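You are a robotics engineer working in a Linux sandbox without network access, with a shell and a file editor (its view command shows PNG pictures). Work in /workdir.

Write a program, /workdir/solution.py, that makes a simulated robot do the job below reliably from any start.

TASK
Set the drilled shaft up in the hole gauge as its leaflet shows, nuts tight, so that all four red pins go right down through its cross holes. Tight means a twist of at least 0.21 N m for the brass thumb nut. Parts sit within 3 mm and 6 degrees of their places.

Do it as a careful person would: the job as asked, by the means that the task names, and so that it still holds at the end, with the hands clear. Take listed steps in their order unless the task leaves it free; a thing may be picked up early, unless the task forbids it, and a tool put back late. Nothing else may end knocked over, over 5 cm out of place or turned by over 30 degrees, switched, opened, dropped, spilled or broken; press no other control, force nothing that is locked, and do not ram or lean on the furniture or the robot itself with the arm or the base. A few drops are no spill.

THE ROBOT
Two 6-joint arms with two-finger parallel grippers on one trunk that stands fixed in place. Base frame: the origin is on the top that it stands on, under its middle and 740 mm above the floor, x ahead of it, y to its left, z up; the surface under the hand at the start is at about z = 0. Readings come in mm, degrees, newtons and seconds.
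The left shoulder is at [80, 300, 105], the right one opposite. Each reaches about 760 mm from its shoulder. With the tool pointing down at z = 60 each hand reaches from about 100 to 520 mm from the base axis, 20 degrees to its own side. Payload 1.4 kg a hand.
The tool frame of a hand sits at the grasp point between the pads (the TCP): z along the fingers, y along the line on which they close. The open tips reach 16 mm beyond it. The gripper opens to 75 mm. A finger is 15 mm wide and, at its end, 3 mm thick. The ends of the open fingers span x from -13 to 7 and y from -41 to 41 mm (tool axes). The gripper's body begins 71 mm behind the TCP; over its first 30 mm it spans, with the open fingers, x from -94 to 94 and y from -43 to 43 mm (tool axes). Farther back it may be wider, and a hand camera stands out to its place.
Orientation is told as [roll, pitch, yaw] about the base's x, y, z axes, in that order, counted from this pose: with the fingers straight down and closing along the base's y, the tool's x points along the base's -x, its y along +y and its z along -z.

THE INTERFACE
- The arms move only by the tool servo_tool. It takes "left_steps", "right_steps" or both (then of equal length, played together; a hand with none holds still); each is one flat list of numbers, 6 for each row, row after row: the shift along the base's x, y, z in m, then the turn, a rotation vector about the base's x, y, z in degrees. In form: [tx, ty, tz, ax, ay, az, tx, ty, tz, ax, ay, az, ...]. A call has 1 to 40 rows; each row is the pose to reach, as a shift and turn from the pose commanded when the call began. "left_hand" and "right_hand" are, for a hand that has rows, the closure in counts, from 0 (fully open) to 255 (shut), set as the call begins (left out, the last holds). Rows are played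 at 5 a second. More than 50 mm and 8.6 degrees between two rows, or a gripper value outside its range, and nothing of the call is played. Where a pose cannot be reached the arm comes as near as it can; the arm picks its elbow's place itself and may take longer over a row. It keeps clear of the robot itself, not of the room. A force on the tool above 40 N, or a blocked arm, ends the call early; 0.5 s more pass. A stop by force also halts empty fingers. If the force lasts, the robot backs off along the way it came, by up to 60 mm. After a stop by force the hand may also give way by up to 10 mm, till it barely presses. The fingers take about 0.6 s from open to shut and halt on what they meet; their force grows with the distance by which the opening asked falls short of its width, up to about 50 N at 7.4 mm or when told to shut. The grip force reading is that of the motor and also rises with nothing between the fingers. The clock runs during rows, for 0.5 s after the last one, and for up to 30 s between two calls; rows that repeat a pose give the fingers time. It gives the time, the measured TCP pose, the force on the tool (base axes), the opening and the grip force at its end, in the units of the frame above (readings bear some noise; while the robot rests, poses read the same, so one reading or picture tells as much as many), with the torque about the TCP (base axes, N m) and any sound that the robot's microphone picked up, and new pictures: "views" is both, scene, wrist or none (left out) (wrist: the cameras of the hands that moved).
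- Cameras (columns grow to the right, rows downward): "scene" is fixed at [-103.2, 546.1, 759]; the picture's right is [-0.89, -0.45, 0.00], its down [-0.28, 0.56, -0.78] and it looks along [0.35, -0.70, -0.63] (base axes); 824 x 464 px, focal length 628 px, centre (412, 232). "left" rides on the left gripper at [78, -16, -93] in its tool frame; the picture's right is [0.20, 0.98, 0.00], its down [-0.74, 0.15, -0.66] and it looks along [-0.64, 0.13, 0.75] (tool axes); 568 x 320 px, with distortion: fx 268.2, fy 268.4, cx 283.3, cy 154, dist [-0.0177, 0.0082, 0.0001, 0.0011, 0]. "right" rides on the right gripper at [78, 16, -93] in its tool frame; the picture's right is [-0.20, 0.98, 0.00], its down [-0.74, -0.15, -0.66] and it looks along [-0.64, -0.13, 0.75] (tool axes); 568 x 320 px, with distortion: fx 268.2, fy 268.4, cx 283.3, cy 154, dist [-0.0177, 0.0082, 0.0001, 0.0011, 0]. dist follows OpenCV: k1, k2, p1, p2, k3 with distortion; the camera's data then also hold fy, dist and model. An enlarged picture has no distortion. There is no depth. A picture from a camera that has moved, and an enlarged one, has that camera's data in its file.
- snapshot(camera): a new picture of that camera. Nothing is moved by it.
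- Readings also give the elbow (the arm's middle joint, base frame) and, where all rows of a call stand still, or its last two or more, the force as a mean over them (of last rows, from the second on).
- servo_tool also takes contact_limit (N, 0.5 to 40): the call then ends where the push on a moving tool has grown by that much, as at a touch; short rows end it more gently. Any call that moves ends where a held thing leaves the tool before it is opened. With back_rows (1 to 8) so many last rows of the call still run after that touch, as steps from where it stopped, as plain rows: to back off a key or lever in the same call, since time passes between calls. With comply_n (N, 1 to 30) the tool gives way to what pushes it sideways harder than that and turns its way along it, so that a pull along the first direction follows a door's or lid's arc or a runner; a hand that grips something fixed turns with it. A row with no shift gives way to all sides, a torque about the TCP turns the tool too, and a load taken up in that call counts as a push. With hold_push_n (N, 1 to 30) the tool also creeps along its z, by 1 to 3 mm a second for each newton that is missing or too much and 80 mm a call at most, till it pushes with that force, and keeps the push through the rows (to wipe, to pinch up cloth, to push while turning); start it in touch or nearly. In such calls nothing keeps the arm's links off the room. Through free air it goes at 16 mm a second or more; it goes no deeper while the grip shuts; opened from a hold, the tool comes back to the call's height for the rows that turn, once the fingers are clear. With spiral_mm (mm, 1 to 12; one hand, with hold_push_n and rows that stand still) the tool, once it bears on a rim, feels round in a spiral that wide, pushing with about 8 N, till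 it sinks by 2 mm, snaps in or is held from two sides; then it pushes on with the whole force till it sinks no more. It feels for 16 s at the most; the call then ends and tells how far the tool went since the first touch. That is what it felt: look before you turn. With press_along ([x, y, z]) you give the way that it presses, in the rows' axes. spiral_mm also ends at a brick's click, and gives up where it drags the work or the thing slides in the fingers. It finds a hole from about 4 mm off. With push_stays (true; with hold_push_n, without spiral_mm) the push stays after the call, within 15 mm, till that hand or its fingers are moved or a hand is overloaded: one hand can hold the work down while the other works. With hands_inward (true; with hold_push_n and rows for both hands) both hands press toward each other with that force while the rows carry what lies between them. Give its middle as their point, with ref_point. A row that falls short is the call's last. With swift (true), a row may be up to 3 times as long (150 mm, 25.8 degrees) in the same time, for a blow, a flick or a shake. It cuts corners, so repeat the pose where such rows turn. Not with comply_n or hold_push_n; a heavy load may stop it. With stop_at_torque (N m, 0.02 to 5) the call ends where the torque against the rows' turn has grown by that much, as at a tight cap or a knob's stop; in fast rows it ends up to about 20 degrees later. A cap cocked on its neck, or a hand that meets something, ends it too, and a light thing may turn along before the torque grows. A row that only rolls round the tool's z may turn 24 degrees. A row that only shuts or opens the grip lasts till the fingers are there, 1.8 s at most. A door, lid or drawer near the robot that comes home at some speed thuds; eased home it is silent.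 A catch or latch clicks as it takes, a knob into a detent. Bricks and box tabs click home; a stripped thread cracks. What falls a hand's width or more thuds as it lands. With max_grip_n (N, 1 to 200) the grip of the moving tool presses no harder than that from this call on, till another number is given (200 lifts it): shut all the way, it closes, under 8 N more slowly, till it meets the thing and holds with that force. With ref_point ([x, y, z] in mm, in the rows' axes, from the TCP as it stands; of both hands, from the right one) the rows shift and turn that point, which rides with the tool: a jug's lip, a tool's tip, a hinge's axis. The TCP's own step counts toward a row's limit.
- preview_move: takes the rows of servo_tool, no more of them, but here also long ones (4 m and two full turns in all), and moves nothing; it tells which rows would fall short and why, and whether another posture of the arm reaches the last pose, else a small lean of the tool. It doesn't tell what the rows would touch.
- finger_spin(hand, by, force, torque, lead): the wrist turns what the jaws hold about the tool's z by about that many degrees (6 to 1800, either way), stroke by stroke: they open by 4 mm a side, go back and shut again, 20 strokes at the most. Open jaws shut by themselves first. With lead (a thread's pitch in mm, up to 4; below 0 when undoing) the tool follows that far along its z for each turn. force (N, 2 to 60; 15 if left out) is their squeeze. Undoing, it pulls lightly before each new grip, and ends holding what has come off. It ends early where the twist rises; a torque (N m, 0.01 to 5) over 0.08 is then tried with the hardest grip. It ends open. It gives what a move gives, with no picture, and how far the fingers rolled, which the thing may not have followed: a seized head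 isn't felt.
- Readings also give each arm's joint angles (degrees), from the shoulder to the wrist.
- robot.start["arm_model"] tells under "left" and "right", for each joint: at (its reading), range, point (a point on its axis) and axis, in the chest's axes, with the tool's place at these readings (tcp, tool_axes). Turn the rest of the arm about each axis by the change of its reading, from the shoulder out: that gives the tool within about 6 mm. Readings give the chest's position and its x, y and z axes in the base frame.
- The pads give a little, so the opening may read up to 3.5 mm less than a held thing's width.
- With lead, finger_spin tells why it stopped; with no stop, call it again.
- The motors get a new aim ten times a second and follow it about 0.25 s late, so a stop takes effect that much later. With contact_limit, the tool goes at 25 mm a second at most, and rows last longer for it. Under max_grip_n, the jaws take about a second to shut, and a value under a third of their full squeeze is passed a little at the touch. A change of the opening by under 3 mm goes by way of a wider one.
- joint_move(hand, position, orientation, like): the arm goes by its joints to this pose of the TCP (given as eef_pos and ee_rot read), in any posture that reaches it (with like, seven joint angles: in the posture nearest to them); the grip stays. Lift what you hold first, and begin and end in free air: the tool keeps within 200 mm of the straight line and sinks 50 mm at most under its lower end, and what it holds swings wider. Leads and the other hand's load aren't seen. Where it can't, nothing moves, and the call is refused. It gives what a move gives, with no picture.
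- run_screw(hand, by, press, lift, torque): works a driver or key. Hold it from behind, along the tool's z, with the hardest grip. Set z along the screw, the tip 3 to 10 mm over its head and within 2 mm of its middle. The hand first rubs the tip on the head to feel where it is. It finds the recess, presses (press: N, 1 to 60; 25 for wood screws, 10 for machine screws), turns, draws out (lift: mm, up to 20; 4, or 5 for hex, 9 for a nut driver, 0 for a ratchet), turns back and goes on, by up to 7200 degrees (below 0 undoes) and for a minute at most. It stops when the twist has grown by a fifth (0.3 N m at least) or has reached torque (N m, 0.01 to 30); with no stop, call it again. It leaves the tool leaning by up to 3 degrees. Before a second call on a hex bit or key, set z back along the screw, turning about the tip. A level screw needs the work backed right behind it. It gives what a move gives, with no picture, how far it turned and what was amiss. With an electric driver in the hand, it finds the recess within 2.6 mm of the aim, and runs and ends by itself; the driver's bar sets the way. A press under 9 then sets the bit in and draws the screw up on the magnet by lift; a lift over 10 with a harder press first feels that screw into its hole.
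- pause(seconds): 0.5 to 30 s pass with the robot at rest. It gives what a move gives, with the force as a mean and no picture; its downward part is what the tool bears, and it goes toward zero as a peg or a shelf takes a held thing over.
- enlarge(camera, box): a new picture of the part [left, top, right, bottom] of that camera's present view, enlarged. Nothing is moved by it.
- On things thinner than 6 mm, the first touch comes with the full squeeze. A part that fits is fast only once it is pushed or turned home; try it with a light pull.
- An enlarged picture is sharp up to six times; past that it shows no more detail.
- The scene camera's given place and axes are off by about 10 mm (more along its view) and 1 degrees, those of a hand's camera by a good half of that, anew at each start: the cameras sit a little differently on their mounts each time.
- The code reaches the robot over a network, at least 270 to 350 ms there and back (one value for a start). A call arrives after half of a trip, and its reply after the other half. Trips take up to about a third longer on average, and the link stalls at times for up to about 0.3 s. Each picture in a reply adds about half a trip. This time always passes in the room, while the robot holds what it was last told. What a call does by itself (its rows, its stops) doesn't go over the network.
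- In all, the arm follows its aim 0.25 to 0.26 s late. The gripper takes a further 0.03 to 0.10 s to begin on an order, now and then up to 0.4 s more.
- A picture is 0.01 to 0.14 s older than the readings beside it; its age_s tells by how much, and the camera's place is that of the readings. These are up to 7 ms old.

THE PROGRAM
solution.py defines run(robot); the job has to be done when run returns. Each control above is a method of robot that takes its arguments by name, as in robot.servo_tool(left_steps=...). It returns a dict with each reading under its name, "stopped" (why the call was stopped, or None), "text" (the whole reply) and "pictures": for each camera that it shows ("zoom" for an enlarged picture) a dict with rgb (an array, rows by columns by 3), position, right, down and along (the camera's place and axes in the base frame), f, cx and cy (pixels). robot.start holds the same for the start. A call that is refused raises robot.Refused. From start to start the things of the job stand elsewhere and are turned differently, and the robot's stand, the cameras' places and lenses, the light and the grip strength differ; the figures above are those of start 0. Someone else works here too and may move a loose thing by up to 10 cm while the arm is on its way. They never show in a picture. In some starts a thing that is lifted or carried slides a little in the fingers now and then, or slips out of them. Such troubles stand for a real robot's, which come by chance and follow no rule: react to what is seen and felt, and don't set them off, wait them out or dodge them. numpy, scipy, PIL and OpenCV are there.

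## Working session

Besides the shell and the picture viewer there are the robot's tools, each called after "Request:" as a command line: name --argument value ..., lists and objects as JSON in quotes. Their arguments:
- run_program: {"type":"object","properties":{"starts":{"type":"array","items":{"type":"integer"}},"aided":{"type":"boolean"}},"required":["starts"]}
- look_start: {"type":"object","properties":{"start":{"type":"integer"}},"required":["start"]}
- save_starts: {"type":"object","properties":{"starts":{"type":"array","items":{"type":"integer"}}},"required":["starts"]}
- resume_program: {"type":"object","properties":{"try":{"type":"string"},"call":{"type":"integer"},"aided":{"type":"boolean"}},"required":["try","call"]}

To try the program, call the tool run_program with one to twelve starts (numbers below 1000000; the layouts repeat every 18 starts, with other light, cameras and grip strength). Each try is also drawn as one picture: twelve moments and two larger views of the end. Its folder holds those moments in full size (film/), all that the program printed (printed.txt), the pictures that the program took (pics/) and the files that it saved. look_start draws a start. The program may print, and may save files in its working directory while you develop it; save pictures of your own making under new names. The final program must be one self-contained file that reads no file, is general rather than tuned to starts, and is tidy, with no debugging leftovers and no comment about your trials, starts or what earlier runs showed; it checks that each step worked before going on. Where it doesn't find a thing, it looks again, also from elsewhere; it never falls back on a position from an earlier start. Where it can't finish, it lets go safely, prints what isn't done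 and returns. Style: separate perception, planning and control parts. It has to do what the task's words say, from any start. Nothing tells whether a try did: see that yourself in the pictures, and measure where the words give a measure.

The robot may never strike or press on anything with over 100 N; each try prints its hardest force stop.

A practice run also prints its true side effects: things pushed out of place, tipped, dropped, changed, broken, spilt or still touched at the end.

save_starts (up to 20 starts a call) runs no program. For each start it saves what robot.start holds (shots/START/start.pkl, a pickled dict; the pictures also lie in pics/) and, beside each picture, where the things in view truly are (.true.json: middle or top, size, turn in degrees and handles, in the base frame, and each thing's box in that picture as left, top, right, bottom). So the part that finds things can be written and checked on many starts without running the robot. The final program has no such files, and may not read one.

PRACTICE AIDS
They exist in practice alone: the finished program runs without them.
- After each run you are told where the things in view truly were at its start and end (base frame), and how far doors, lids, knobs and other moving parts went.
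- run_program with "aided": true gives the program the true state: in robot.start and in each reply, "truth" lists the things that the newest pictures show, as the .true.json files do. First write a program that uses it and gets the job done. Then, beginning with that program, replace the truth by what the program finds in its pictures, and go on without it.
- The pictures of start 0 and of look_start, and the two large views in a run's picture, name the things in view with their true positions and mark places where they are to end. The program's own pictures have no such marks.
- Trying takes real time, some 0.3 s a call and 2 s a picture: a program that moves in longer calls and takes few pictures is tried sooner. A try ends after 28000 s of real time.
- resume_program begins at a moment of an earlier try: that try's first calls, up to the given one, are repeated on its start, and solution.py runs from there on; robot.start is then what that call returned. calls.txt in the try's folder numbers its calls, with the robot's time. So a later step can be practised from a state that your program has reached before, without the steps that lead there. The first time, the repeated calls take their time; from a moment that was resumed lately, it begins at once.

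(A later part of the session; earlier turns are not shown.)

```bash
cd /workdir/dev; cat src/60_control.py; cat src/00_head.py; cat src/50_routes.py; python3 truth.py
```

```text
# ======================================================================================
# Control: one arm
# ======================================================================================

# The angle by which friction lets each joint rest off its command; the signs keep the TCP quiet.
SLACK = np.array([0.35, 0.7, -0.8, 0.5, 0.55, 0.4])
GRIP_FORCE = 60


class Trouble(Exception):
    """A step did not go as planned."""


class Deadlock(Exception):
    """Nothing more can be done for the job."""


class Stopped(Trouble):
    """The robot ended a move early."""


class Arm:
    """Moves one arm by motor angles, and shakes its joints free of friction where it must be exact."""

    def __init__(self, robot, side):
        self.robot, self.side, self.model = robot, side, ArmModel(side)
        self.cast = Picture(robot.start["pictures"][side]).colour_cast()
        self._take(robot.start)
        self.command = self.read
        self.lead = np.zeros(3)     # by which the robot's own aim lies beyond command, to make up for sag
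        self.astray = False         # whether the last long move ended far from its goal
        self.load = None            # pose of the held thing in the tool's frame

    def _take(self, reply):
        self.reply = reply
        angles = Rotation.from_euler("xyz", reply[self.side + "_ee_rot"], degrees=True)
        self.read = pose(reply[self.side + "_eef_pos"], angles.as_matrix() @ DOWN)
        self.joints = np.array(reply[self.side + "_joint angles"], float)[[0, 1, 3, 4, 5, 6]]
        exact = solve_joints(self.side, self.read)
        if exact is not None and np.abs(exact - self.joints).max() < 0.3:
            self.joints = exact
        self.opening = reply[self.side + "_gripper_width"]

    @property
    def tool(self):
        return self.model.tool(self.joints)

    @property
    def aim(self):
        """The commanded motor angles, kept off the ends of their ranges."""
        joints = solve_joints(self.side, self.command)
        return within_range(self.joints if joints is None else joints)

    def reach(self, tool):
        joints = leaning(self.model, tool)
        if joints is None:
            raise Trouble("the %s arm cannot reach %s" % (self.side, tool[:3, 3].round()))
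        return joints

    def play(self, postures, opening=None, look=False, **options):
        """Plays one row for each posture."""
        if opening is not None:
            options[self.side + "_hand"] = int(np.clip(round((75.2 - opening) / 0.2955), 0, 255))
        for first in range(0, len(postures), 40):
            tools = [tool_pose(self.side, joints) for joints in postures[first:first + 40]]
            rows = [np.r_[(tool[:3, 3] - self.command[:3, 3]) / 1000, turn_vector(tool[:3, :3] @ self.command[:3, :3].T)]
                    for tool in tools]
            if look and first + 40 >= len(postures):
                options["views"] = "wrist"
            try:
                self._take(self.robot.servo_tool(**{self.side + "_steps": np.ravel(rows).tolist()}, **options))
            except self.robot.Refused as refusal:
                raise Trouble("a move was refused: %s" % refusal) from refusal
            self.command = tools[-1]
            shortfall = "".join(str(note) for key, note in self.reply.items() if "out of reach" in key)
            if shortfall or self.reply["stopped"]:
                self.resume(shortfall)
            trace('play', self, len(rows), options)  #DEV
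            if self.reply["stopped"]:
                raise Stopped("the %s arm was %s" % (self.side, self.reply["stopped"]))
            if shortfall:
                trace('short', shortfall, self.joints)  #DEV
                raise Trouble("the %s arm fell short of a pose" % self.side)

    def resume(self, shortfall=""):
        """Takes the command to be where the arm stands, but for a joint that the robot has sent to its end."""
        joints = self.joints.copy()
        for number in re.findall(r"joint ([1-6]) at its end", shortfall):
            k = int(number) - 1
            joints[k] = min(JOINT_LOW[k], JOINT_HIGH[k], key=lambda end: abs(end - joints[k]))
        self.command, self.lead = tool_pose(self.side, joints) @ inverse(tool_pose(self.side, self.joints)) @ self.read, np.zeros(3)

    def timed(self, leg, pace):
        """Postures along a leg, at most pace mm apart, that begin and end gently."""
        dense = np.vstack([np.linspace(a, b, 4)[:-1] for a, b in zip(leg, leg[1:])] + [leg[-1]])
        tools = [tool_pose(self.side, joints) for joints in dense]
        moves = [as_move(inverse(a) @ b) for a, b in zip(tools, tools[1:])]
        effort = np.r_[0, np.cumsum([max(norm(m[:3]) / pace, norm(m[3:]) / 7.5) + 1e-6 for m in moves])]
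        count = int(1.3 * effort[-1]) + 1
        shares = np.arange(1, count + 1) / count
        eased = effort[-1] * (shares - 0.3 * np.sin(2 * np.pi * shares) / (2 * np.pi))
        return list(np.column_stack([np.interp(eased, effort, column) for column in dense.T]))

    def follow(self, legs, pace=40, **options):
        """Moves through free air; an arm that twice ends far off has its command elsewhere than it is thought to be."""
        legs = [[self.aim] + list(legs[0])] + list(legs[1:])
        postures = [joints for leg in legs for joints in self.timed(leg, pace)]
        self.play(postures + postures[-1:] * 2, **options)
        before, self.astray = self.astray, norm(self.read[:3, 3] - self.command[:3, 3]) > 18
        if self.astray:
            if before:
                self.resume()
            raise Trouble("the %s arm did not get where it was sent" % self.side)

    def glide(self, tool, pace=2.0, strength=1.3, fade=4, **options):
        """Goes straight to a tool pose, pace mm a row, with a shaking that then fades."""
        start = self.model.tool(self.aim)
        change = as_move(inverse(start) @ tool)
        count = 1 + int(max(norm(change[:3]) / pace, norm(change[3:]) / 2))
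        postures = [self.reach(blend(start, tool, (i + 1) / count)) for i in range(count)]
        strengths = np.r_[[strength] * count, np.linspace(strength, 0.8, fade), 0]
        postures += postures[-1:] * (fade + 1)
        signs = (-1) ** np.arange(len(postures))[::-1]
        self.play(list(postures + np.outer(signs * strengths, SLACK)), **options)

    def settle(self, tool, pace=4.0, **options):
        """Comes to rest exactly at a tool pose in free air, and takes what is left over into account."""
        self.glide(tool, pace, 2.2, 9, **options)
        lead = self.lead + 0.7 * (self.command[:3, 3] - self.read[:3, 3])
        if norm(lead) < 8:
            self.command, self.lead = blend(self.command, self.read, 0.7), lead

    def stir(self, tool, radius):
        """Goes round a tool pose in a level spiral, out and in again, with shaking."""
        shares = np.linspace(0, 1, 24)
        postures = [self.reach(shifted(tool, rot_z(900 * share) @ X * radius * np.sin(np.pi * share))) for share in shares]
        self.play(list(postures + np.outer(1.3 * (-1) ** np.arange(len(shares)), SLACK)))

    def draw_away(self, tool, *manner, **options):
        """Glides toward a tool pose as far as the arm reaches."""
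        start = self.model.tool(self.aim)
        for share in (1, 0.7, 0.4):
            if straight(self.model, start, blend(start, tool, share), 2):
                return self.glide(blend(start, tool, share), *manner, **options)

    def back_off(self, **options):
        self.draw_away(self.model.tool(self.aim) @ pose(-STAND_OFF * Z), 6, 1.0, 1, **options)

    def rise(self, height, **options):
        self.draw_away(shifted(self.model.tool(self.aim), height * Z), 4, **options)

    def grip(self, opening):
        self.play([self.aim] * 3, opening=opening, max_grip_n=GRIP_FORCE)

    def view(self):
        """What the hand's camera shows now."""
        def enlarge(box):
            return Picture(self.robot.enlarge(camera=self.side, box=box)["pictures"]["zoom"], self.cast)

        pictures = self.reply.get("pictures") or {}
        if self.side not in pictures:
            pictures = self.robot.snapshot(camera=self.side)["pictures"]
        return View(Picture(pictures[self.side], self.cast), self.model, self.joints, self.opening, enlarge)
"""Sets the drilled shaft up in the hole gauge, in the order of its leaflet.

Lengths are in mm and angles in degrees, unless a name says otherwise. A pose is a 4 x 4 matrix.
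"""
import copy
import functools
import itertools
import re
from collections import Counter, namedtuple

import cv2
import numpy as np
from scipy.optimize import least_squares
from scipy.spatial import ConvexHull
from scipy.spatial.transform import Rotation

cv2.setNumThreads(1)

TRACE = []  #DEV
def trace(*a):  #DEV
    for f in TRACE: f(*a)  #DEV


# ======================================================================================
# Planning: free space, routes and viewpoints
# ======================================================================================

MARGIN = 3.0        # kept from the ends of the joints' ranges
INWARD = 80.0       # turned farther than this by its first joint, an arm comes close to the mast
HUB = np.array([-5.0, 100, 70, 90, 0])      # the arm drawn in and high, whatever the first joint's angle
PARK = np.r_[-35, HUB]
FREE_SPOTS = [(0, -0.22, 1), (0, -0.36, 1), (0.5, -0.25, 1), (-0.5, -0.25, 1)]     # lines of sight past the fingers


class Obstacles:
    """The table and boxes with rounded upright edges, each given as (pose, half sizes, radius)."""

    def __init__(self, boxes):
        backs = np.array([inverse(box[0]) for box in boxes])
        self.turns, self.shifts = backs[:, :3, :3].transpose(0, 2, 1), backs[:, None, :3, 3]
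        self.radii = np.array([[box[2]] for box in boxes], float)
        self.cores = np.array([[box[1]] for box in boxes], float) - self.radii[..., None] * (1, 1, 0)

    def _distances(self, points, chosen=slice(None)):
        gaps = np.abs(points @ self.turns[chosen] + self.shifts[chosen]) - self.cores[chosen]
        x, y, z = gaps[..., 0], gaps[..., 1], gaps[..., 2]
        flat = np.hypot(np.maximum(x, 0), np.maximum(y, 0)) + np.minimum(np.maximum(x, y), 0) - self.radii[chosen]
        return np.hypot(np.maximum(flat, 0), np.maximum(z, 0)) + np.minimum(np.maximum(flat, z), 0)

    def gaps(self, spheres, table=0.0):
        """The gaps, up to 40, from the spheres to the table (taken as lying at that height) and to each box."""
        middle = spheres[:, :3].mean(0)
        size = (np.linalg.norm(spheres[:, :3] - middle, axis=1) + spheres[:, 3]).max()
        gaps = self._distances(middle[None])[:, 0] - size
        near = gaps < 40
        if near.any():
            gaps[near] = (self._distances(spheres[:, :3], near) - spheres[:, 3]).min(1)
        return np.minimum(np.r_[(spheres[:, 2] - spheres[:, 3]).min() - table, gaps], 40)

    def clearance(self, spheres, table=0.0):
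        return float(self.gaps(spheres, table).min())


def upright_box(low, high, radius=0.0, frame=np.eye(4)):
    low, high = np.array(low, float), np.array(high, float)
    return frame @ pose((low + high) / 2), (high - low) / 2, radius


ROBOT_BOXES = [upright_box((22, -402, 0), (98, -198, 20)), upright_box((22, 198, 0), (98, 402, 20)),
               upright_box((-55, -55, 0), (55, 55, 30), 55)]
UNKNOWN_LAYER = upright_box((60, -900, 0), (480, 900, 60))


def obstacles_of(bench, without=None, extra=()):
    """The known things, the leaflets behind the gauge, and the other kit to its left unless a thing lies on that."""
    frame = bench.frame
    kit = [upright_box((-900, -130, 0), (-294, 130, 40), 0, frame), upright_box((-340, 75, 0), (-302, 115, 100), 0, frame),
           upright_box((-900, -130, 0), (-400, 130, 145), 0, frame)]
    kit = [box for box in kit if not without or Obstacles([box]).clearance(np.r_[without.middle, 0][None], -99) > 5]
    leaflets = upright_box((-900, 0, 0), (300, 30, 330), 0, frame @ pose(186 * Y, rot_x(-25)))
    boxes = [box for thing in bench.things if thing is not without for box in thing.boxes]
    return Obstacles(ROBOT_BOXES + [leaflets] + kit + bench.rest + boxes + list(extra))


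def within_range(joints):
    return np.clip(joints, JOINT_LOW + MARGIN - 1, joint_tops(joints) - MARGIN + 1)


def leaning(model, tool):
    """Motor angles for a tool pose, leant outward about the TCP as far as the arm's reach asks.

    The roll, which leaning does not help, may fall a little short.
    """
    axis = unit(np.cross(tool[:3, 3] - model.foot, Z))
    for lean in itertools.chain(np.arange(0, 6, 0.5), range(6, 60, 3)):
        joints = model.joints(pose(tool[:3, 3], turn(lean * axis) @ tool[:3, :3]))
        if joints is not None and np.all(np.abs(within_range(joints) - joints) <= (0, 0, 0, 0, 0, 3)):
            return within_range(joints)
    return None


def straight(model, start, goal, step=10.0):
    """Motor angles along the straight way between two tool poses; None if it leaves the reach."""
    count = 1 + int(norm(goal[:3, 3] - start[:3, 3]) / step)
    postures = [leaning(model, blend(start, goal, (i + 1) / count)) for i in range(count)]
    return None if any(joints is None for joints in postures) else postures


def arch(model, start, goal, spare_room):
    """The room to spare, and legs of motor angles that go up, across and down no higher than need be."""
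    ends = [model.tool(joints) for joints in (start, goal)]
    best, most = [], -np.inf
    for height in (0, 70, 100, 130, 160, 200, 250, 300):
        climbs = [straight(model, end, shifted(end, (height - end[2, 3]) * Z), 20) if height > end[2, 3] + 5 else []
                  for end in ends]
        if any(climb is None for climb in climbs) or (height and not any(climbs)):
            continue
        up, down = [start] + climbs[0], climbs[1][::-1] + [goal]
        across = list(np.linspace(up[-1], down[0], 2 + int(np.abs((up[-1] - down[0]) * (3, 3, 3, 2, 2, 1)).max() / 9)))
        spare = min(map(spare_room, up[1:] + across + down[:-1]))
        if spare > most:
            best, most = [leg for leg in (up, across, down) if len(leg) > 1], spare
        if spare >= 0:
            break
    return most, best


def via_postures(start, goal):
    """High postures by way of which an arm may get from one posture to another; the plainest first."""
    for shoulder, wrist in itertools.product((0, 20), (0, 0.5, 1)):
        for share in (0.5, 0, 1):
            mixed, hub = start + share * (goal - start), np.r_[0, HUB] + shoulder * np.array([0, 1, -1.5, 0.5, 0, 0])
            yield np.r_[np.clip(mixed[0], -90, 70), hub[1:3], (hub + wrist * (mixed - hub))[3:]]


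def route(model, start, goal, obstacles, carried):
    """Legs of motor angles to a goal; None if there is no room.

    The way keeps well clear of each obstacle, but for the stretch near an end that is itself close to it.
    """
    ends = np.array([model.tool(joints)[:3, 3] for joints in (start, goal)])
    rooms = np.array([model.gaps(joints, carried, obstacles) for joints in (start, goal)])
    ample, least = np.r_[14, [25] * (rooms.shape[1] - 1)], np.minimum(rooms.min(0) - 2, 2)

    def spare_room(joints):
        gaps = model.gaps(joints, carried, obstacles)
        distances = np.linalg.norm(ends - model.tool(joints)[:3, 3], axis=1, keepdims=True)
        return -np.inf if np.any(gaps < least) else (gaps - np.minimum((rooms + 0.25 * distances).min(0), ample)).min() + 2

    spare, legs = arch(model, start, goal, spare_room)
    for tried, via in enumerate(via_postures(start, goal)):
        if spare > -6 - tried:
            break
        (first, there), (second, on) = arch(model, start, via, spare_room), arch(model, via, goal, spare_room)
        if min(first, second) > spare:
            spare, legs = min(first, second), there + on
    trace('route', spare, tried + 1)  #DEV
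    return legs or None


def viewpoints(model, target, distance, spot=FREE_SPOTS[0]):
    """Motor angles, with the line of sight, that bring a point to a spot of the picture."""
    azimuth = rot_z(heading(target - model.foot))
    for pitch, lean, yaw in itertools.product(range(-60, 31, 15), range(-45, 46, 15), range(-120, 121, 30)):
        rotation = azimuth @ rot_y(pitch) @ rot_x(lean) @ rot_z(yaw) @ DOWN
        sight = rotation @ model.mount[:3, :3] @ unit(spot)
        if sight[2] < -0.55:
            joints = model.joints(pose(target - distance * sight - rotation @ model.mount[:3, 3], rotation), MARGIN + 2)
            if joints is not None and joints[0] < INWARD:
                yield joints, sight


def best_viewpoint(model, points, distance, obstacles, start, shunned=()):
    """A steep view of all of some points, or else of their middle, along another line than the shunned ones."""
    def cost(candidate):
        joints, sight = candidate
        return (angle_between(sight, -Z) + 0.08 * np.abs(joints - start).sum()
                + 2 * sum(max(0, 35 - angle_between(sight, other)) for other in shunned))

    def shows_all(joints):
        near = carry(inverse(model.tool(joints)), points)
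        seen = carry(inverse(model.mount), near)
        return np.all(np.abs(seen[:, :2]) < seen[:, 2:] * (0.98, 0.53)) and not fingers.hides(model.mount[:3, 3], near, 2).any()

    hand, fingers = hand_spheres(OPEN), finger_cover(OPEN)
    for partly, further, spot in itertools.product((False, True), (0, 40, -40, 100, -80), FREE_SPOTS):
        for joints, sight in sorted(viewpoints(model, np.mean(points, axis=0), distance + further, spot), key=cost):
            if (partly or shows_all(joints)) and model.room(joints, hand, obstacles) > 20:
                return joints, sight
    return None, None


def varied_viewpoints(model, target, obstacles, start, count):
    """Postures as unlike each other as may be that all show a point, in a short order."""
    hand = hand_spheres(OPEN)
    free = []
    for distance in (210, 290, 370, 450):
        if distance < 300 or len(free) < 12 * count:
            free += [joints for joints, _ in viewpoints(model, target, distance)
                     if abs(joints[4] - 90) < 40 and model.room(joints, hand, obstacles) > 20]
    if len(free) < count:
        return free
    free = np.array(free)
    scaled = free * (2, 1, 1, 1, 1.3, 0.6)
    picked = [int(np.abs(free - start).sum(1).argmin())]
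    while len(picked) < count:
        picked.append(int(np.linalg.norm(scaled[:, None] - scaled[picked], axis=2).min(1).argmax()))
    tour = [start]
    while picked:
        picked.sort(key=lambda i: -np.abs(free[i] - tour[-1]).max())
        tour.append(free[picked.pop()])
    return tour[1:]


def next_look(bench, foot):
    """The points to look at next for what is missing."""
    def fresh(points):
        return 0.4 ** sum(np.linalg.norm((points - point)[..., :2], axis=-1) < 35 for point, _ in bench.looks)

    def handy(points):
        return np.where(np.linalg.norm((points - foot)[..., :2], axis=-1) < 400, 1, 0.5)

    worth = cv2.GaussianBlur(bench.unseen, (0, 0), 3.5, borderType=cv2.BORDER_CONSTANT) * fresh(bench.cells) * handy(bench.cells)
    choices = [(worth.max(), bench.cells.reshape(-1, 1, 3)[worth.argmax()])]
    for merit, kind, outline in bench.hints:
        heart = outline.mean(0)
        if bench.missing(kind) and not bench.taken(heart, kind):
            choices.append((merit * fresh(heart) * handy(heart), outline))
    return max(choices, key=lambda choice: choice[0])[1]
0 nut 296,-565,8 y57 | nut 350,-641,8 y47 | pin 225,-142,7 y175 t90 | pin 276,-177,30 y96 | pin 372,-155,7 y88 t90 | pin 372,-124,7 y-177 t90 | shaft 424,-240,21 y-82 | bar 404,-483,6 y-99 | hole base 287,-360,39 y-90 | vee 157,-589,15 y-4 | vee 190,-242,15 y-93
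1 nut 182,-400,8 y-101 | nut 286,-317,8 y-164 | pin 168,79,7 y-93 t90 | pin 173,30,7 y37 t90 | pin 336,107,30 y95 | pin 339,63,30 y95 | shaft 421,4,21 y-111 | bar 411,-346,6 y-107 | vee 161,-71,15 y151 | vee 245,-375,15 y54
2 nut 345,-281,8 y72 | nut 372,-189,8 y44 | pin 205,108,7 y117 t90 | pin 345,204,7 y113 t90 | shaft 433,120,21 y-74 | bar 444,-255,6 y96 | pin holder 311,140,18 y-90 | vee 167,57,15 y70 | vee 193,-267,15 y148
3 nut 233,-336,8 y22 | nut 291,-263,8 y-119 | pin 134,98,7 y-144 t90 | pin 169,188,7 y109 t90 | pin 322,125,30 y-90 t4 | pin 351,185,30 y77 | shaft 417,65,21 y-88 | bar 430,-260,6 y-89 | pin holder 324,169,18 y-103 | vee 158,1,15 y166 | vee 416,-62,15 y-116
4 nut 284,-318,8 y-166 | nut 348,-259,8 y134 | pin 117,136,7 y-96 t90 | pin 319,120,30 y81 | pin 363,114,30 y81 | pin 369,157,30 y81 | shaft 427,65,21 y-90 | bar 427,-190,6 y-90 | vee 239,-249,15 y-15 | vee 372,-48,15 y106
5 nut 294,-242,8 y-18 | nut 333,-119,8 y-18 | pin 98,176,7 y-25 t90 | pin 239,168,30 y90 | pin 300,145,7 y-45 t90 | pin 316,233,7 y163 t90 | shaft 384,157,21 y-102 | bar 401,-139,6 y-89 | pin holder 261,190,18 y-90 | vee 150,-221,15 y-21 | vee 298,-381,15 y49
6 nut 357,-231,8 y162 | nut 368,-131,8 y124 | pin 127,123,7 y-32 t90 | pin 289,118,30 y90 | pin 333,162,30 y90 | pin 341,88,7 y-78 t90 | shaft 415,55,21 y-88 | bar 420,-175,6 y-90 | pin holder 311,140,18 y-90 | vee 242,-255,15 y-19 | vee 397,-338,15 y-69
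7 nut 236,-337,8 y77 | nut 300,-261,8 y61 | pin 178,126,30 y159 | pin 183,211,30 y90 t5 | pin 237,181,30 y82 | pin 351,143,7 y31 t90 | shaft 439,120,21 y-85 | bar 427,-182,6 y102 | vee 149,-5,15 y3 | vee 342,-423,15 y-33
8 nut 333,-655,8 y-130 | nut 357,-594,8 y170 | pin 136,-129,7 y179 t90 | pin 363,-150,30 y83 | pin 379,-205,7 y-21 t90 | shaft 431,-205,21 y-91 t1 | bar 428,-544,6 y-83 | hole base 287,-360,39 y-90 | pin holder 338,-169,18 y-97 | vee 70,-491,15 y-106 | vee 192,-320,15 y53
9 nut 245,-389,8 y60 | nut 361,-262,8 y161 | pin 151,128,7 y80 t90 | pin 204,101,30 y89 | pin 248,100,30 y89 | pin 249,144,30 y89 | shaft 399,41,21 y-69 | bar 428,-210,6 y-90 | vee 160,-16,15 y128 | vee 279,-271,15 y31
10 nut 268,-202,8 y-88 | nut 342,-257,8 y89 | pin 117,87,7 y-150 t90 | pin 280,191,30 y86 | pin 324,188,30 y86 | pin 361,234,7 y-172 t90 | shaft 415,121,21 y-85 | bar 422,-131,6 y-96 | pin holder 304,211,18 y-94 | vee 185,-234,15 y62 | vee 279,-306,15 y-49
11 nut 240,-221,8 y164 | nut 310,-228,8 y129 | pin 259,137,30 y63 | pin 279,176,30 y63 | pin 318,156,30 y63 | pin 383,51,7 y51 t90 | shaft 450,94,21 y-89 | bar 434,-146,6 y80 | vee 159,-168,15 y-79 | vee 193,-325,15 y65
12 nut 335,-170,8 y-95 | nut 350,-234,8 y46 | pin 161,227,7 y-25 t90 | pin 307,194,30 y90 | pin 352,238,30 y90 | pin 359,156,7 y-87 t90 | shaft 427,120,21 y-91 | bar 421,-112,6 y-88 | pin holder 330,216,18 y-90 | vee 181,-184,15 y-9 | vee 189,-52,15 y-35
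13 nut 254,-249,8 y-116 | nut 325,-288,8 y12 | pin 224,113,7 y-86 t90 | pin 316,144,30 y96 | pin 355,192,30 y96 | pin 359,148,30 y96 | shaft 432,100,21 y-95 | bar 424,-193,6 y-93 | vee 95,-25,15 y60 | vee 157,-149,15 y-89
14 nut 337,-345,8 y13 | nut 368,-256,8 y-61 | pin 154,176,7 y-142 t90 | pin 317,134,30 y97 | pin 356,183,30 y97 | pin 360,118,30 y-61 t2 | shaft 427,65,21 y-90 | bar 426,-209,6 y-92 | vee 223,-275,15 y-134 | vee 288,-250,15 y134
15 nut 327,-279,8 y-68 | nut 436,-150,8 y85 | pin 191,206,7 y-87 t90 | pin 318,108,30 y90 | pin 362,108,30 y90 | pin 362,152,30 y90 | shaft 428,50,21 y-88 | bar 446,-302,6 y96 | vee 176,-199,15 y68 | vee 271,-298,15 y-167
16 nut 319,-424,8 y101 | nut 336,-487,8 y-2 | pin 103,-169,7 y-123 t90 | pin 149,-4,7 y162 t90 | pin 378,-78,7 y158 t90 | shaft 427,-135,21 y-90 | bar 414,-389,6 y-94 | hole base 286,-260,39 y-90 | vee 126,-492,15 y1 | vee 261,-485,15 y-51
17 nut 187,-204,8 y44 | nut 356,-253,8 y88 | pin 174,84,7 y55 t90 | pin 178,150,7 y-144 t90 | pin 364,208,29 y-156 t7 | shaft 410,111,21 y-91 | bar 407,-158,6 y87 | pin holder 326,173,18 y-79 | vee 177,35,15 y-80 | vee 212,-288,15 y24
```

```bash
cd /workdir/dev; cat src/40_bench.py
```

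```text
# ======================================================================================
# Perception: finding things and keeping track of them
# ======================================================================================

CELL = 2.5          # of the maps on which footprints are sought
ROUND = 30          # footprints shorter than this are taken as discs
ASLANT = 0.8        # the share of its edges that a picture must bear out for a thing in any attitude


class View:
    """What a hand's camera shows from one posture: its whole picture and enlarged parts."""

    def __init__(self, picture, model, joints, opening, enlarge):
        self.pictures, self.model, self.joints, self.enlarge = [picture], model, joints, enlarge
        self.fingers, self._free = finger_cover(opening), None

    @property
    def camera(self):
        return self.model.camera(self.joints)

    def zoom(self, points, border):
        """Adds an enlarged picture of points in the room, with a border around them, unless there is one."""
        whole, points = self.pictures[0], carry(inverse(self.camera), points)
        pixels, border = whole.project(points), border * whole.focal[0] / max(points[:, 2].mean(), 50)
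        low, high = (np.clip(corner, 0, whole.size) for corner in (pixels.min(0) - border, pixels.max(0) + border))
        share = max(((high - low) / whole.size).max(), 0.17)
        if share < 0.75 and not any(p.focal[0] * share > 0.7 * whole.focal[0] and p.contains(p.project(points), 8).all()
                                    for p in self.pictures):
            size = (share * whole.size).astype(int)
            corner = np.clip((low + high - size) / 2, 1, whole.size - size - 1).astype(int)
            self.pictures.append(self.enlarge(np.r_[corner, corner + size].tolist()))

    def shows(self, points):
        """The pixels of points in the room, and whether the hand leaves them in sight."""
        whole = self.pictures[0]
        if self._free is None:
            columns, rows = np.meshgrid(*(np.arange(2, size, 4) for size in whole.size))
            ends = carry(self.model.mount, 300 * whole.rays(np.c_[columns.ravel(), rows.ravel()]))
            self._free = ~self.fingers.hides(self.model.mount[:3, 3], ends, 1.5).reshape(rows.shape)
        points = carry(inverse(self.camera), points)
        pixels = whole.project(points)
        cells = np.clip(pixels / 4, 0, np.array(self._free.shape[::-1]) - 1).astype(int)
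        return pixels, whole.contains(pixels, 2) & (points[..., 2] > 30) & self._free[cells[..., 1], cells[..., 0]]

    def fit(self, shape, guess, covariance, covers=(), reaches=(4, 2, 1, 0.5), begins=()):
        """As fit_shape, with all poses in the room, from the best of some begins; covers lists (shape, pose)."""
        camera = self.camera
        back = inverse(camera)
        covers = [(self.fingers, inverse(self.model.mount), 1.0)] + [(c, back @ place, -0.4) for c, place in covers]
        guess, prior = back @ guess, np.linalg.inv(covariance)

        def merit(fit):
            move = as_move(inverse(guess) @ fit.pose)
            return fit.merit * (1 - 0.008 * move @ prior @ move)

        rough = [fit_shape(shape, guess, covariance, self.pictures, covers, reaches[:2], back @ begin) for begin in begins]
        begin = max(rough, key=merit).pose if rough else None
        fit = fit_shape(shape, guess, covariance, self.pictures, covers, reaches[bool(rough):], begin)
        fit.pose = camera @ fit.pose
        return fit


def scatter(place, covariance, count):
    """A pose, and others spread around it as its covariance suggests."""
    moves = np.random.default_rng(0).normal(0, 1.2, (count // 2, 6)) @ np.linalg.cholesky(covariance).T
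    return [place] + [place @ small_move(sign * move) for move in moves for sign in (1, -1)]


def rolls(place):
    """A shaft's pose, turned about its axis through all that looks different."""
    return [place @ pose(rotation=rot_x(roll)) for roll in range(-90, 90, 10)]


def refine_shaft(view, fit, covers):
    """Improves a shaft's fit by trying it farther along its axis and turned about it, as its outline hides both."""
    for stage in ("along", "about", "along"):
        if 0.35 < fit.score < 0.9:
            begins = rolls(fit.pose) if stage == "about" else [fit.pose @ pose(x * X) for x in np.arange(-52, 53, 4.33)]
            covariance = spread((60 if stage == "along" else 3, 1.5, 1.5), (60 if stage == "about" else 8, 1, 1))
            other = view.fit(SHAFT.shape, fit.pose, covariance, covers, (3, 1.5, 0.8, 0.5), begins)
            if other.score > fit.score + 0.03 and other.seen > 0.7 * fit.seen:
                fit = other
    return fit


def tumbles(kind, frame, heart, eye):
    """Poses of a thing that rests aslant against others, where eye sees a footprint's frame and its heart."""
    if kind.size < 50:
        spins = range(0, 180, 30) if kind is VEE else [0]
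        angles = itertools.product(range(0, 360, 30), range(15, 180, 30), spins)
        rotations, hearts = [rot_z(yaw) @ rot_x(tilt) @ rot_z(spin) for yaw, tilt, spin in angles], [heart]
    else:
        across = unit(np.cross(heart - eye, frame[:3, 0]))
        angles = itertools.product(range(-30, 31, 10), range(-60, 61, 30) if kind is BAR else [0])
        rotations = [turn(slant * across) @ frame[:3, :3] @ rot_x(roll) for slant, roll in angles]
        hearts = [eye + (heart - eye) * (level - eye[2]) / (heart[2] - eye[2]) for level in range(15, 80, 15)]
    return [pose(point, rotation) @ pose(-kind.heart) for point in hearts for rotation in rotations]


def level_spread(place, shift, height, tilt, yaw):
    """Covariance of a thing's pose from its deviations along and about the room's axes."""
    return spread((shift, shift, height), (tilt, tilt, yaw), pose(rotation=place[:3, :3].T))


def level_grid(low, high, step, level):
    x, y = np.mgrid[low[0]:high[0]:step, low[1]:high[1]:step]
    return np.dstack([x, y, np.full(x.shape, float(level))])


def footprint_masks(footprint, yaw):
    """The inside of a footprint, and a band around it."""
    length, width = footprint
    reach = int((np.hypot(length, width) + 18) / CELL)
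    x, y = np.tensordot(rot_z(-yaw)[:2, :2], CELL * np.mgrid[-reach:reach + 1, -reach:reach + 1], 1)
    gap = np.hypot(x, y) - length if length < ROUND else np.maximum(np.abs(x) - length, np.abs(y) - width)
    masks = ramp(-gap, 0, width / 2), (gap > 2) & (gap < 9 + min(width, 20) / 3)
    return [(mask / mask.sum()).astype(np.float32) for mask in masks]


def footprints(view, lie, area, most):
    """Where in an area (low and high corner) a lie's tint fills its footprint: (merit, frame), best first."""
    (length, width), (low, high) = lie.footprint, np.asarray(area, float)
    grid = level_grid(low - length, high + length, CELL, lie.level)
    pixels, shown = view.shows(grid)
    grid = grid[..., :2]
    if not shown.any():
        return []
    tint = lie.tint(cv2.blur(view.pictures[0].rgb, (3, 3))).astype(np.float32)
    tint = cv2.remap(tint, pixels.astype(np.float32), None, cv2.INTER_LINEAR)
    maps = np.dstack([tint * shown, shown]).astype(np.float32)
    yaws = [0] if length < ROUND else np.arange(0, 90 if length == width else 180, np.clip(40 * width / length, 3, 10))
    merits = []
    for yaw in yaws:
        inside, around = (cv2.filter2D(maps, -1, mask, borderType=cv2.BORDER_CONSTANT)
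                          for mask in footprint_masks(lie.footprint, yaw))
        merits.append((inside[..., 0] / (inside[..., 1] + 0.05) - around[..., 0] / (around[..., 1] + 0.05))
                      * ramp(inside[..., 1], 0.15, 0.7))
    merit = np.max(merits, axis=0) * np.all((grid >= low) & (grid <= high), axis=2)
    found = []
    while len(found) < most and merit.max() > 0.25:
        cell = np.unravel_index(merit.argmax(), merit.shape)
        frame = pose((*grid[cell], 0), rot_z(yaws[int(np.argmax([m[cell] for m in merits]))]))
        found.append((float(merit[cell]), frame))
        x, y = np.moveaxis((grid - grid[cell]) @ frame[:2, :2], -1, 0)
        merit[(np.abs(x) < length + 5) & (np.abs(y) < width + 5)] = 0
    return found


class Thing:
    """A thing with its pose, the height at which its middle rests and the distance it was measured from."""

    def __init__(self, kind, place):
        self.kind, self.pose, self.distance = kind, place, np.inf
        self.level = self.middle[2]
        self.hemmed_in = False      # whether the fingers have failed to get round it

    @property
    def middle(self):
        return carry(self.pose, self.kind.middle)

    @property
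    def heart(self):
        return carry(self.pose, self.kind.heart)

    @property
    def corners(self):
        return carry(self.pose, self.kind.shape.corners)

    @property
    def boxes(self):
        return [upright_box(*box, self.pose) for box in self.kind.boxes]


def find_base(view, area):
    """The best fit of the gauge's base in a view, or None."""
    fits = []
    for _, frame in footprints(view, BASE.lies[0], area, 2):
        covariance = level_spread(frame, 15, 15, 5, 5)
        fits.append(view.fit(BASE.shape, frame, covariance, (), (20, 10, 5, 2.5, 1.5)))
        if fits[-1].score < 0.8:
            begins = scatter(frame, level_spread(frame, 15, 15, 2, 2), 24)
            fits.append(view.fit(BASE.shape, frame, covariance, (), (16, 8, 4, 2.5, 1.5), begins))
    return max((fit for fit in fits if fit.score > 0.65 and fit.seen > 0.5), key=lambda fit: fit.merit, default=None)


def sight_base(view, frame):
    """The fit of the base in a view, where it is known to be about at frame; or None."""
    fit = view.fit(BASE.shape, frame, spread(8, 3), (), (12, 6, 3, 1.5, 1))
    if fit.score < 0.75:
        fit = find_base(view, (frame[:2, 3] - 70, frame[:2, 3] + 70))
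        if fit and fit.pose[:3, 0] @ frame[:3, 0] < 0:
            fit.pose = fit.pose @ pose(rotation=rot_z(180))
    return fit if fit and fit.score > 0.68 and fit.seen > 0.4 else None


class Bench:
    """What is known of the gauge, of the parts that sit in it and of those that lie around."""

    def __init__(self, frame):
        self.frame = frame
        self.gauge, self.loose, self.seated, self.held = BASE.shape, [], {}, None
        self.rest, self.hints, self.looks = [], [], []
        self.strayed, self.upset = set(), set()     # kinds that have been lost, and that may have toppled
        x, y = frame[:2, 3]
        self.area = np.array([(50, y - 430), (x + 180, y + 290)])
        self.outskirts = self.area + [(-60, -140), (20, 140)]
        self.cells = level_grid(*self.outskirts, 20, 10)
        self.unseen = np.all((self.cells[..., :2] >= self.area[0]) & (self.cells[..., :2] <= self.area[1]), axis=-1) * 1.0

    @property
    def things(self):
        return [Thing(BASE, self.frame)] + self.loose + list(self.seated.values())

    def missing(self, kind):
        return kind.count - sum(thing.kind is kind for thing in self.things + [self.held] if thing)

    @property
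    def incomplete(self):
        return any(self.missing(kind) for kind in LOOSE_KINDS)

    def in_gauge(self, thing):
        return inverse(self.frame) @ thing.pose

    def spares(self, kind):
        return [thing for thing in self.loose if thing.kind is kind]

    def mark(self, seat, filled):
        """Notes whether a seat is filled; what sits in it helps to fix the gauge in pictures."""
        self.seated.pop(seat.name, None)
        if filled:
            self.seated[seat.name] = Thing(seat.kind, self.frame @ seat.pose)
        self.gauge = Shape()
        self.gauge.join(BASE.shape, pose())
        for other in SEATS:
            if other.name in self.seated:
                self.gauge.join(other.kind.shape, other.pose)

    def covers(self, view, target, size, without=None):
        """The known things that may stand between the camera and a ball around a point."""
        eye = view.camera[:3, 3]
        return [(thing.kind.shape, thing.pose) for thing in self.things
                if thing is not without and line_distances(thing.middle, eye, target) < thing.kind.size + size]

    def measure(self, view, thing, guess, covariance, reaches, begins=()):
        covers = self.covers(view, thing.middle, thing.kind.size, thing)
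        return view.fit(thing.kind.shape, guess, covariance, covers, reaches, begins)

    def confirm(self, view, thing):
        """Measures a loose thing anew; gives whether it is there, or None if the view cannot tell."""
        distance = norm(thing.middle - view.camera[:3, 3])
        if distance > 400 or not view.shows(thing.middle)[1]:
            return None
        guess = shifted(thing.pose, (thing.level - thing.middle[2]) * Z)
        covariance = level_spread(guess, 4, 1.5, 2, 3 if thing.kind.size > 50 else 8)
        if thing.kind is SHAFT:
            covariance[3, 3] = 12 ** 2
        begins = scatter(guess, covariance, 0 if distance > 250 else 40 if thing.kind is SHAFT else 10)
        fit = self.measure(view, thing, guess, covariance, (4, 2, 1.2, 0.7), begins)
        if thing.kind is SHAFT and distance < 250:
            fit = refine_shaft(view, fit, self.covers(view, thing.middle, SHAFT.size, thing))
        trace('confirm', thing.kind, view, fit, distance, guess)  #DEV
        if thing.kind in (VEE, NUT) and distance < 250 and fit.score < 0.85 and self.reconsider(view, thing, fit.score):
            return True
        if fit.seen > 0.3 and fit.score > thing.kind.found - 0.1:
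            if distance < thing.distance + 20:
                thing.pose, thing.distance = fit.pose, distance
            return True
        return False if fit.seen > 0.6 and fit.score < 0.55 * thing.kind.found and distance < 290 else None

    def reconsider(self, view, thing, score):
        """Tries all ways in which a thing may lie where it is; gives whether one beats a score and is taken over."""
        kind = thing.kind
        if kind not in self.upset:
            return False
        frame = pose((*thing.heart[:2], thing.level - thing.middle[2] + thing.corners[:, 2].min()))
        fit, other = max((self.identify(view, kind, lie, frame, thing) for lie in kind.lies), key=lambda pair: pair[0].score)
        trace('cand', thing.kind, view, fit, -1, frame)  #DEV
        if fit.score < ASLANT:
            fit, other = self.identify_aslant(view, kind, kind.lies[0], frame, thing)
        if fit.seen < 0.5 or fit.score < max(score + 0.07, ASLANT):
            return False
        thing.pose, thing.level, thing.distance = other.pose, other.level, other.distance
        return True

    def sight_gauge(self, view, frame, seat=None):
        """The gauge's pose as a view shows it, where it is about at frame and a seat may be filled; or None."""
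        covers = [(thing.kind.shape, thing.pose) for thing in self.loose + [self.held]
                  if thing and norm(thing.middle - frame[:3, 3]) < 200]
        covers += [(seat.kind.shape, frame @ seat.pose)] if seat else []
        covariance = spread(2.5, 0.8)
        fit = view.fit(self.gauge, frame, covariance, covers, (4, 2, 1, 0.6))
        if fit.score < 0.72:
            fit = view.fit(self.gauge, frame, covariance, covers, (4, 2, 1, 0.6), scatter(frame, 2 * covariance, 12))
        trace('gauge', self.gauge, view, fit, as_move(inverse(frame) @ fit.pose), frame)  #DEV
        return fit.pose if fit.score > 0.45 else None

    def sight_seat(self, view, frame, seat):
        """The pose, in the gauge's frame, of a part that stands in or on a seat; None if none is seen."""
        guess = frame @ seat.pose
        covariance = level_spread(guess, 1.0, seat.entry, 1.0 if seat.kind is BAR else 2.5, 2)
        begins = [shifted(guess, height * Z) for height in np.arange(0, seat.entry + 2, 3)]
        if seat.kind is SHAFT:
            covariance = spread((1, 0.7, 2), (40, 1, 1))
            begins += rolls(guess)
        view.zoom(np.vstack([carry(begin, np.clip(seat.kind.shape.corners, -45, 45)) for begin in begins]), 6)
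        fit = view.fit(seat.kind.shape, guess, covariance, [(self.gauge, frame)], (3, 1.5, 0.8, 0.5), begins)
        trace('check', seat.kind, view, fit, np.array(misfit(seat, inverse(frame) @ fit.pose)), guess)  #DEV
        return inverse(frame) @ fit.pose if fit.score > seat.kind.found - 0.1 and fit.seen > 0.25 else None

    def sight_load(self, view, tool, load):
        """The pose in the hand of the held thing, which may have slid from where it was; or None."""
        kind, guess, pads = self.held.kind, tool @ load, inverse(load) @ pose(8 * Z)
        view.zoom(carry(guess, np.clip(kind.shape.corners, -45, 45)), 10)
        covariance = spread((1.5, 0.7, 1.5), (4 if kind is SHAFT else 1.5, 3, 1.5), pads)
        covers = self.covers(view, carry(guess, kind.middle), kind.size)
        fit = view.fit(kind.shape, guess, covariance, covers, (3, 1.5, 0.8, 0.5))
        if fit.score < 0.88:
            covariance = spread((5, 0.7, 5), (15 if kind is SHAFT else 1.5, 6 if kind.size > 50 else 15, 1.5), pads)
            slid = view.fit(kind.shape, guess, covariance, covers, (3, 1.5, 0.8, 0.5), scatter(guess, covariance, 40))
            if slid.score > max(fit.score + 0.06, 0.75) and slid.support > fit.support:
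                fit = slid
        trace('load', kind, view, fit, as_move(inverse(tool) @ fit.pose @ inverse(load)), guess)  #DEV
        return inverse(tool) @ fit.pose if fit.score > 0.5 else None

    def solids(self, kind, without=None):
        """The robot's feet and the known things, but for what a kind is kept in."""
        things = [thing for thing in self.things if thing is not without and (thing.kind, kind) != (HOLDER, PIN)]
        return Obstacles(ROBOT_BOXES + [box for thing in things for box in thing.boxes] + self.rest * (kind is not SHAFT))

    def taken(self, point, kind):
        """Whether a point lies in or close to something else than a thing of a kind that is sought."""
        return self.solids(kind).clearance(np.r_[point, 0][None], -99) < 5

    def hidden(self, view, point):
        """Whether a known thing stands between the camera and a point."""
        return any(shape.hides(carry(inverse(place), view.camera[:3, 3]), carry(inverse(place), [point]), -0.5)[0]
                   for shape, place in self.covers(view, point, 0))

    def haunts(self, kind):
        """The lies in which a kind is sought, each with its area; what has fallen may lie on other things."""
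        area = self.outskirts if kind in self.strayed else self.area
        if kind not in self.upset:
            return [(lie, area) for lie in kind.lies if not lie.fallen]
        plate = Thing(BASE, self.frame).corners[:, :2]
        floors = [(0, area), (PLATE, plate)]
        floors += [(thing.corners[:, 2].max(), thing.corners[:, :2]) for thing in self.spares(HOLDER) + self.spares(BAR)]
        floors += [(level, plate) for level, there in ((PLATE + 31, kind in (BAR, SHAFT)), (BAR_LEVEL + 12, "bar" in self.seated))
                   if there]
        return [(lie._replace(level=lie.level + top, poses=[shifted(place, top * Z) for place in lie.poses]),
                 (outline.min(0), outline.max(0))) for top, outline in floors for lie in kind.lies if not (top and lie.kept)]

    def identify(self, view, kind, lie, frame, without=None):
        """The best fit among the poses that share a footprint, and the thing in that pose."""
        things = [Thing(kind, frame @ place) for place in lie.poses]
        view.zoom(np.vstack([thing.corners for thing in things]), 5)
        covers = self.covers(view, things[0].middle, kind.size, without)
        spreads = [level_spread(thing.pose, 5, 1.5, 2, 3 if kind.size > 50 else 10) for thing in things]
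        rough = [view.fit(kind.shape, thing.pose, covariance, covers, (6, 3, 1.5))
                 for thing, covariance in zip(things, spreads)]
        best = int(np.argmax([fit.merit for fit in rough]))
        thing, begins = things[best], scatter(rough[best].pose, spreads[best] / 3, 16 * (kind is SHAFT))
        fit = view.fit(kind.shape, thing.pose, spreads[best], covers, (2, 1.5, 1, 0.6), begins)
        if kind is SHAFT:
            fit = refine_shaft(view, fit, covers)
        thing.pose, thing.distance = fit.pose, norm(thing.middle - view.camera[:3, 3])
        return fit, thing

    def identify_aslant(self, view, kind, lie, frame, without=None):
        """As identify, for a thing that may lean in any way on the table or on known things."""
        eye, heart = view.camera[:3, 3], frame[:3, 3] + lie.level * Z
        covers, supports = self.covers(view, heart, kind.size, without), self.solids(kind, without)
        fits = [Fit(place) for place in tumbles(kind, frame, heart, eye)]
        for keep, reaches, slack in ((24, (7, 4), 20), (5, (4, 2.5, 1.5), 12), (1, (2, 1.2, 0.6), 7)):
            fits = [view.fit(kind.shape, fit.pose, level_spread(fit.pose, 6, 12, 15, 15), covers, reaches) for fit in fits]
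            fits = [fit for fit in fits if abs(supports.clearance(kind.spheres_at(fit.pose))) < slack]
            fits = sorted(fits, key=lambda fit: -fit.merit)[:keep] or [Fit(frame)]
        fit = refine_shaft(view, fits[0], covers) if kind is SHAFT else fits[0]
        trace('cand', kind, view, fit, -2, frame)  #DEV
        thing = Thing(kind, fit.pose)
        thing.distance = norm(thing.middle - eye)
        return fit, thing

    def leads(self, view, kind):
        """Where a view hints at a thing of a kind: (merit, lie, frame, outline of the footprint), best first."""
        leads = []
        for lie, area in self.haunts(kind):
            for merit, frame in footprints(view, lie, area, kind.count + 1):
                heart = frame[:3, 3] + lie.level * Z
                if not self.taken(heart, kind) and (kind.size > 50 or not self.hidden(view, heart)):
                    outline = np.array([(1, 0), (-1, 0), (0, 1), (0, -1)]) * lie.footprint @ frame[:3, :2].T
                    leads.append((merit, lie, frame, heart + outline))
        return sorted(leads, key=lambda lead: -lead[0])

    def discover(self, view, kind):
        """Adds the things of a kind that a view shows well, and notes where it hints at others."""
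        def apart(point, others):
            return all(norm(unit(point - eye) - unit(other - eye)) * norm(point - eye) > 9 for other in others)

        eye, found, clear = view.camera[:3, 3], [], []
        for merit, lie, frame, outline in self.leads(view, kind):
            heart = outline.mean(0)
            if norm(heart - eye) < 400 and merit > 0.35 and view.shows(heart + 0.8 * (outline - heart))[1].all():
                fit, thing = self.identify(view, kind, lie, frame)
                trace('cand', kind, view, fit, merit, frame)  #DEV
                found.append((fit.score - 0.03 * lie.fallen, fit, thing))
                clear.append((lie, frame, heart))
                merit *= max(fit.score, 0.6 * (kind in self.upset))
            self.hints.append((merit, kind, heart + 1.15 * (outline - heart)))
        settled, tried = [thing.heart for rank, _, thing in found if rank > 0.82], []
        for lie, frame, heart in clear if kind in self.upset else ():
            if len(tried) < 2 and apart(heart, settled + tried):
                tried.append(heart)
                fit, thing = self.identify_aslant(view, kind, lie, frame)
                if fit.score > ASLANT:
                    found.append((fit.score - 0.08, fit, thing))
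        least, hearts = kind.found if len(self.looks) > 10 else max(kind.found, 0.72), []
        for _, fit, thing in sorted(found, key=lambda entry: -entry[0]):
            if (fit.score > least and fit.seen > (0.45 if kind is PIN else 0.7) and self.missing(kind)
                    and apart(thing.heart, hearts)):
                hearts.append(thing.heart)
                self.loose.append(thing)
                if kind is SHAFT and not self.rest and thing.level > 20:
                    level = pose((*thing.middle[:2], 21), rot_z(heading(fit.pose[:3, 0])))
                    self.rest = [upright_box(*box, level) for box in SHAFT_REST]

    def review(self, view):
        """Checks the loose things in a view and looks in it for those that are missing."""
        for thing in list(self.loose):
            if self.confirm(view, thing) is False:
                self.lose(thing, thing.middle)
        for kind in LOOSE_KINDS:
            if self.missing(kind):
                self.discover(view, kind)
        shown = view.shows(self.cells)[1]
        self.unseen *= np.where(shown, 0.1 + 0.9 * ramp(np.linalg.norm(self.cells - view.camera[:3, 3], axis=-1), 300, 480), 1)

    def lose(self, thing, point, fallen=False):
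        """Gives up what is known of a thing, which is likely to be near a point."""
        if fallen:
            self.upset.add(thing.kind)
        self.loose = [other for other in self.loose if other is not thing]
        self.strayed.add(thing.kind)
        self.unseen = 0.2 * self.unseen + np.exp(-(np.linalg.norm(self.cells[..., :2] - point[:2], axis=-1) / 110) ** 2)
        self.hints, self.looks = [], []

    def doubt(self, kind):
        """Makes the next search for a kind go over everything anew."""
        self.strayed.add(kind)
        self.upset.add(kind)
        self.unseen[:] = 1
        self.hints, self.looks = [], []
```

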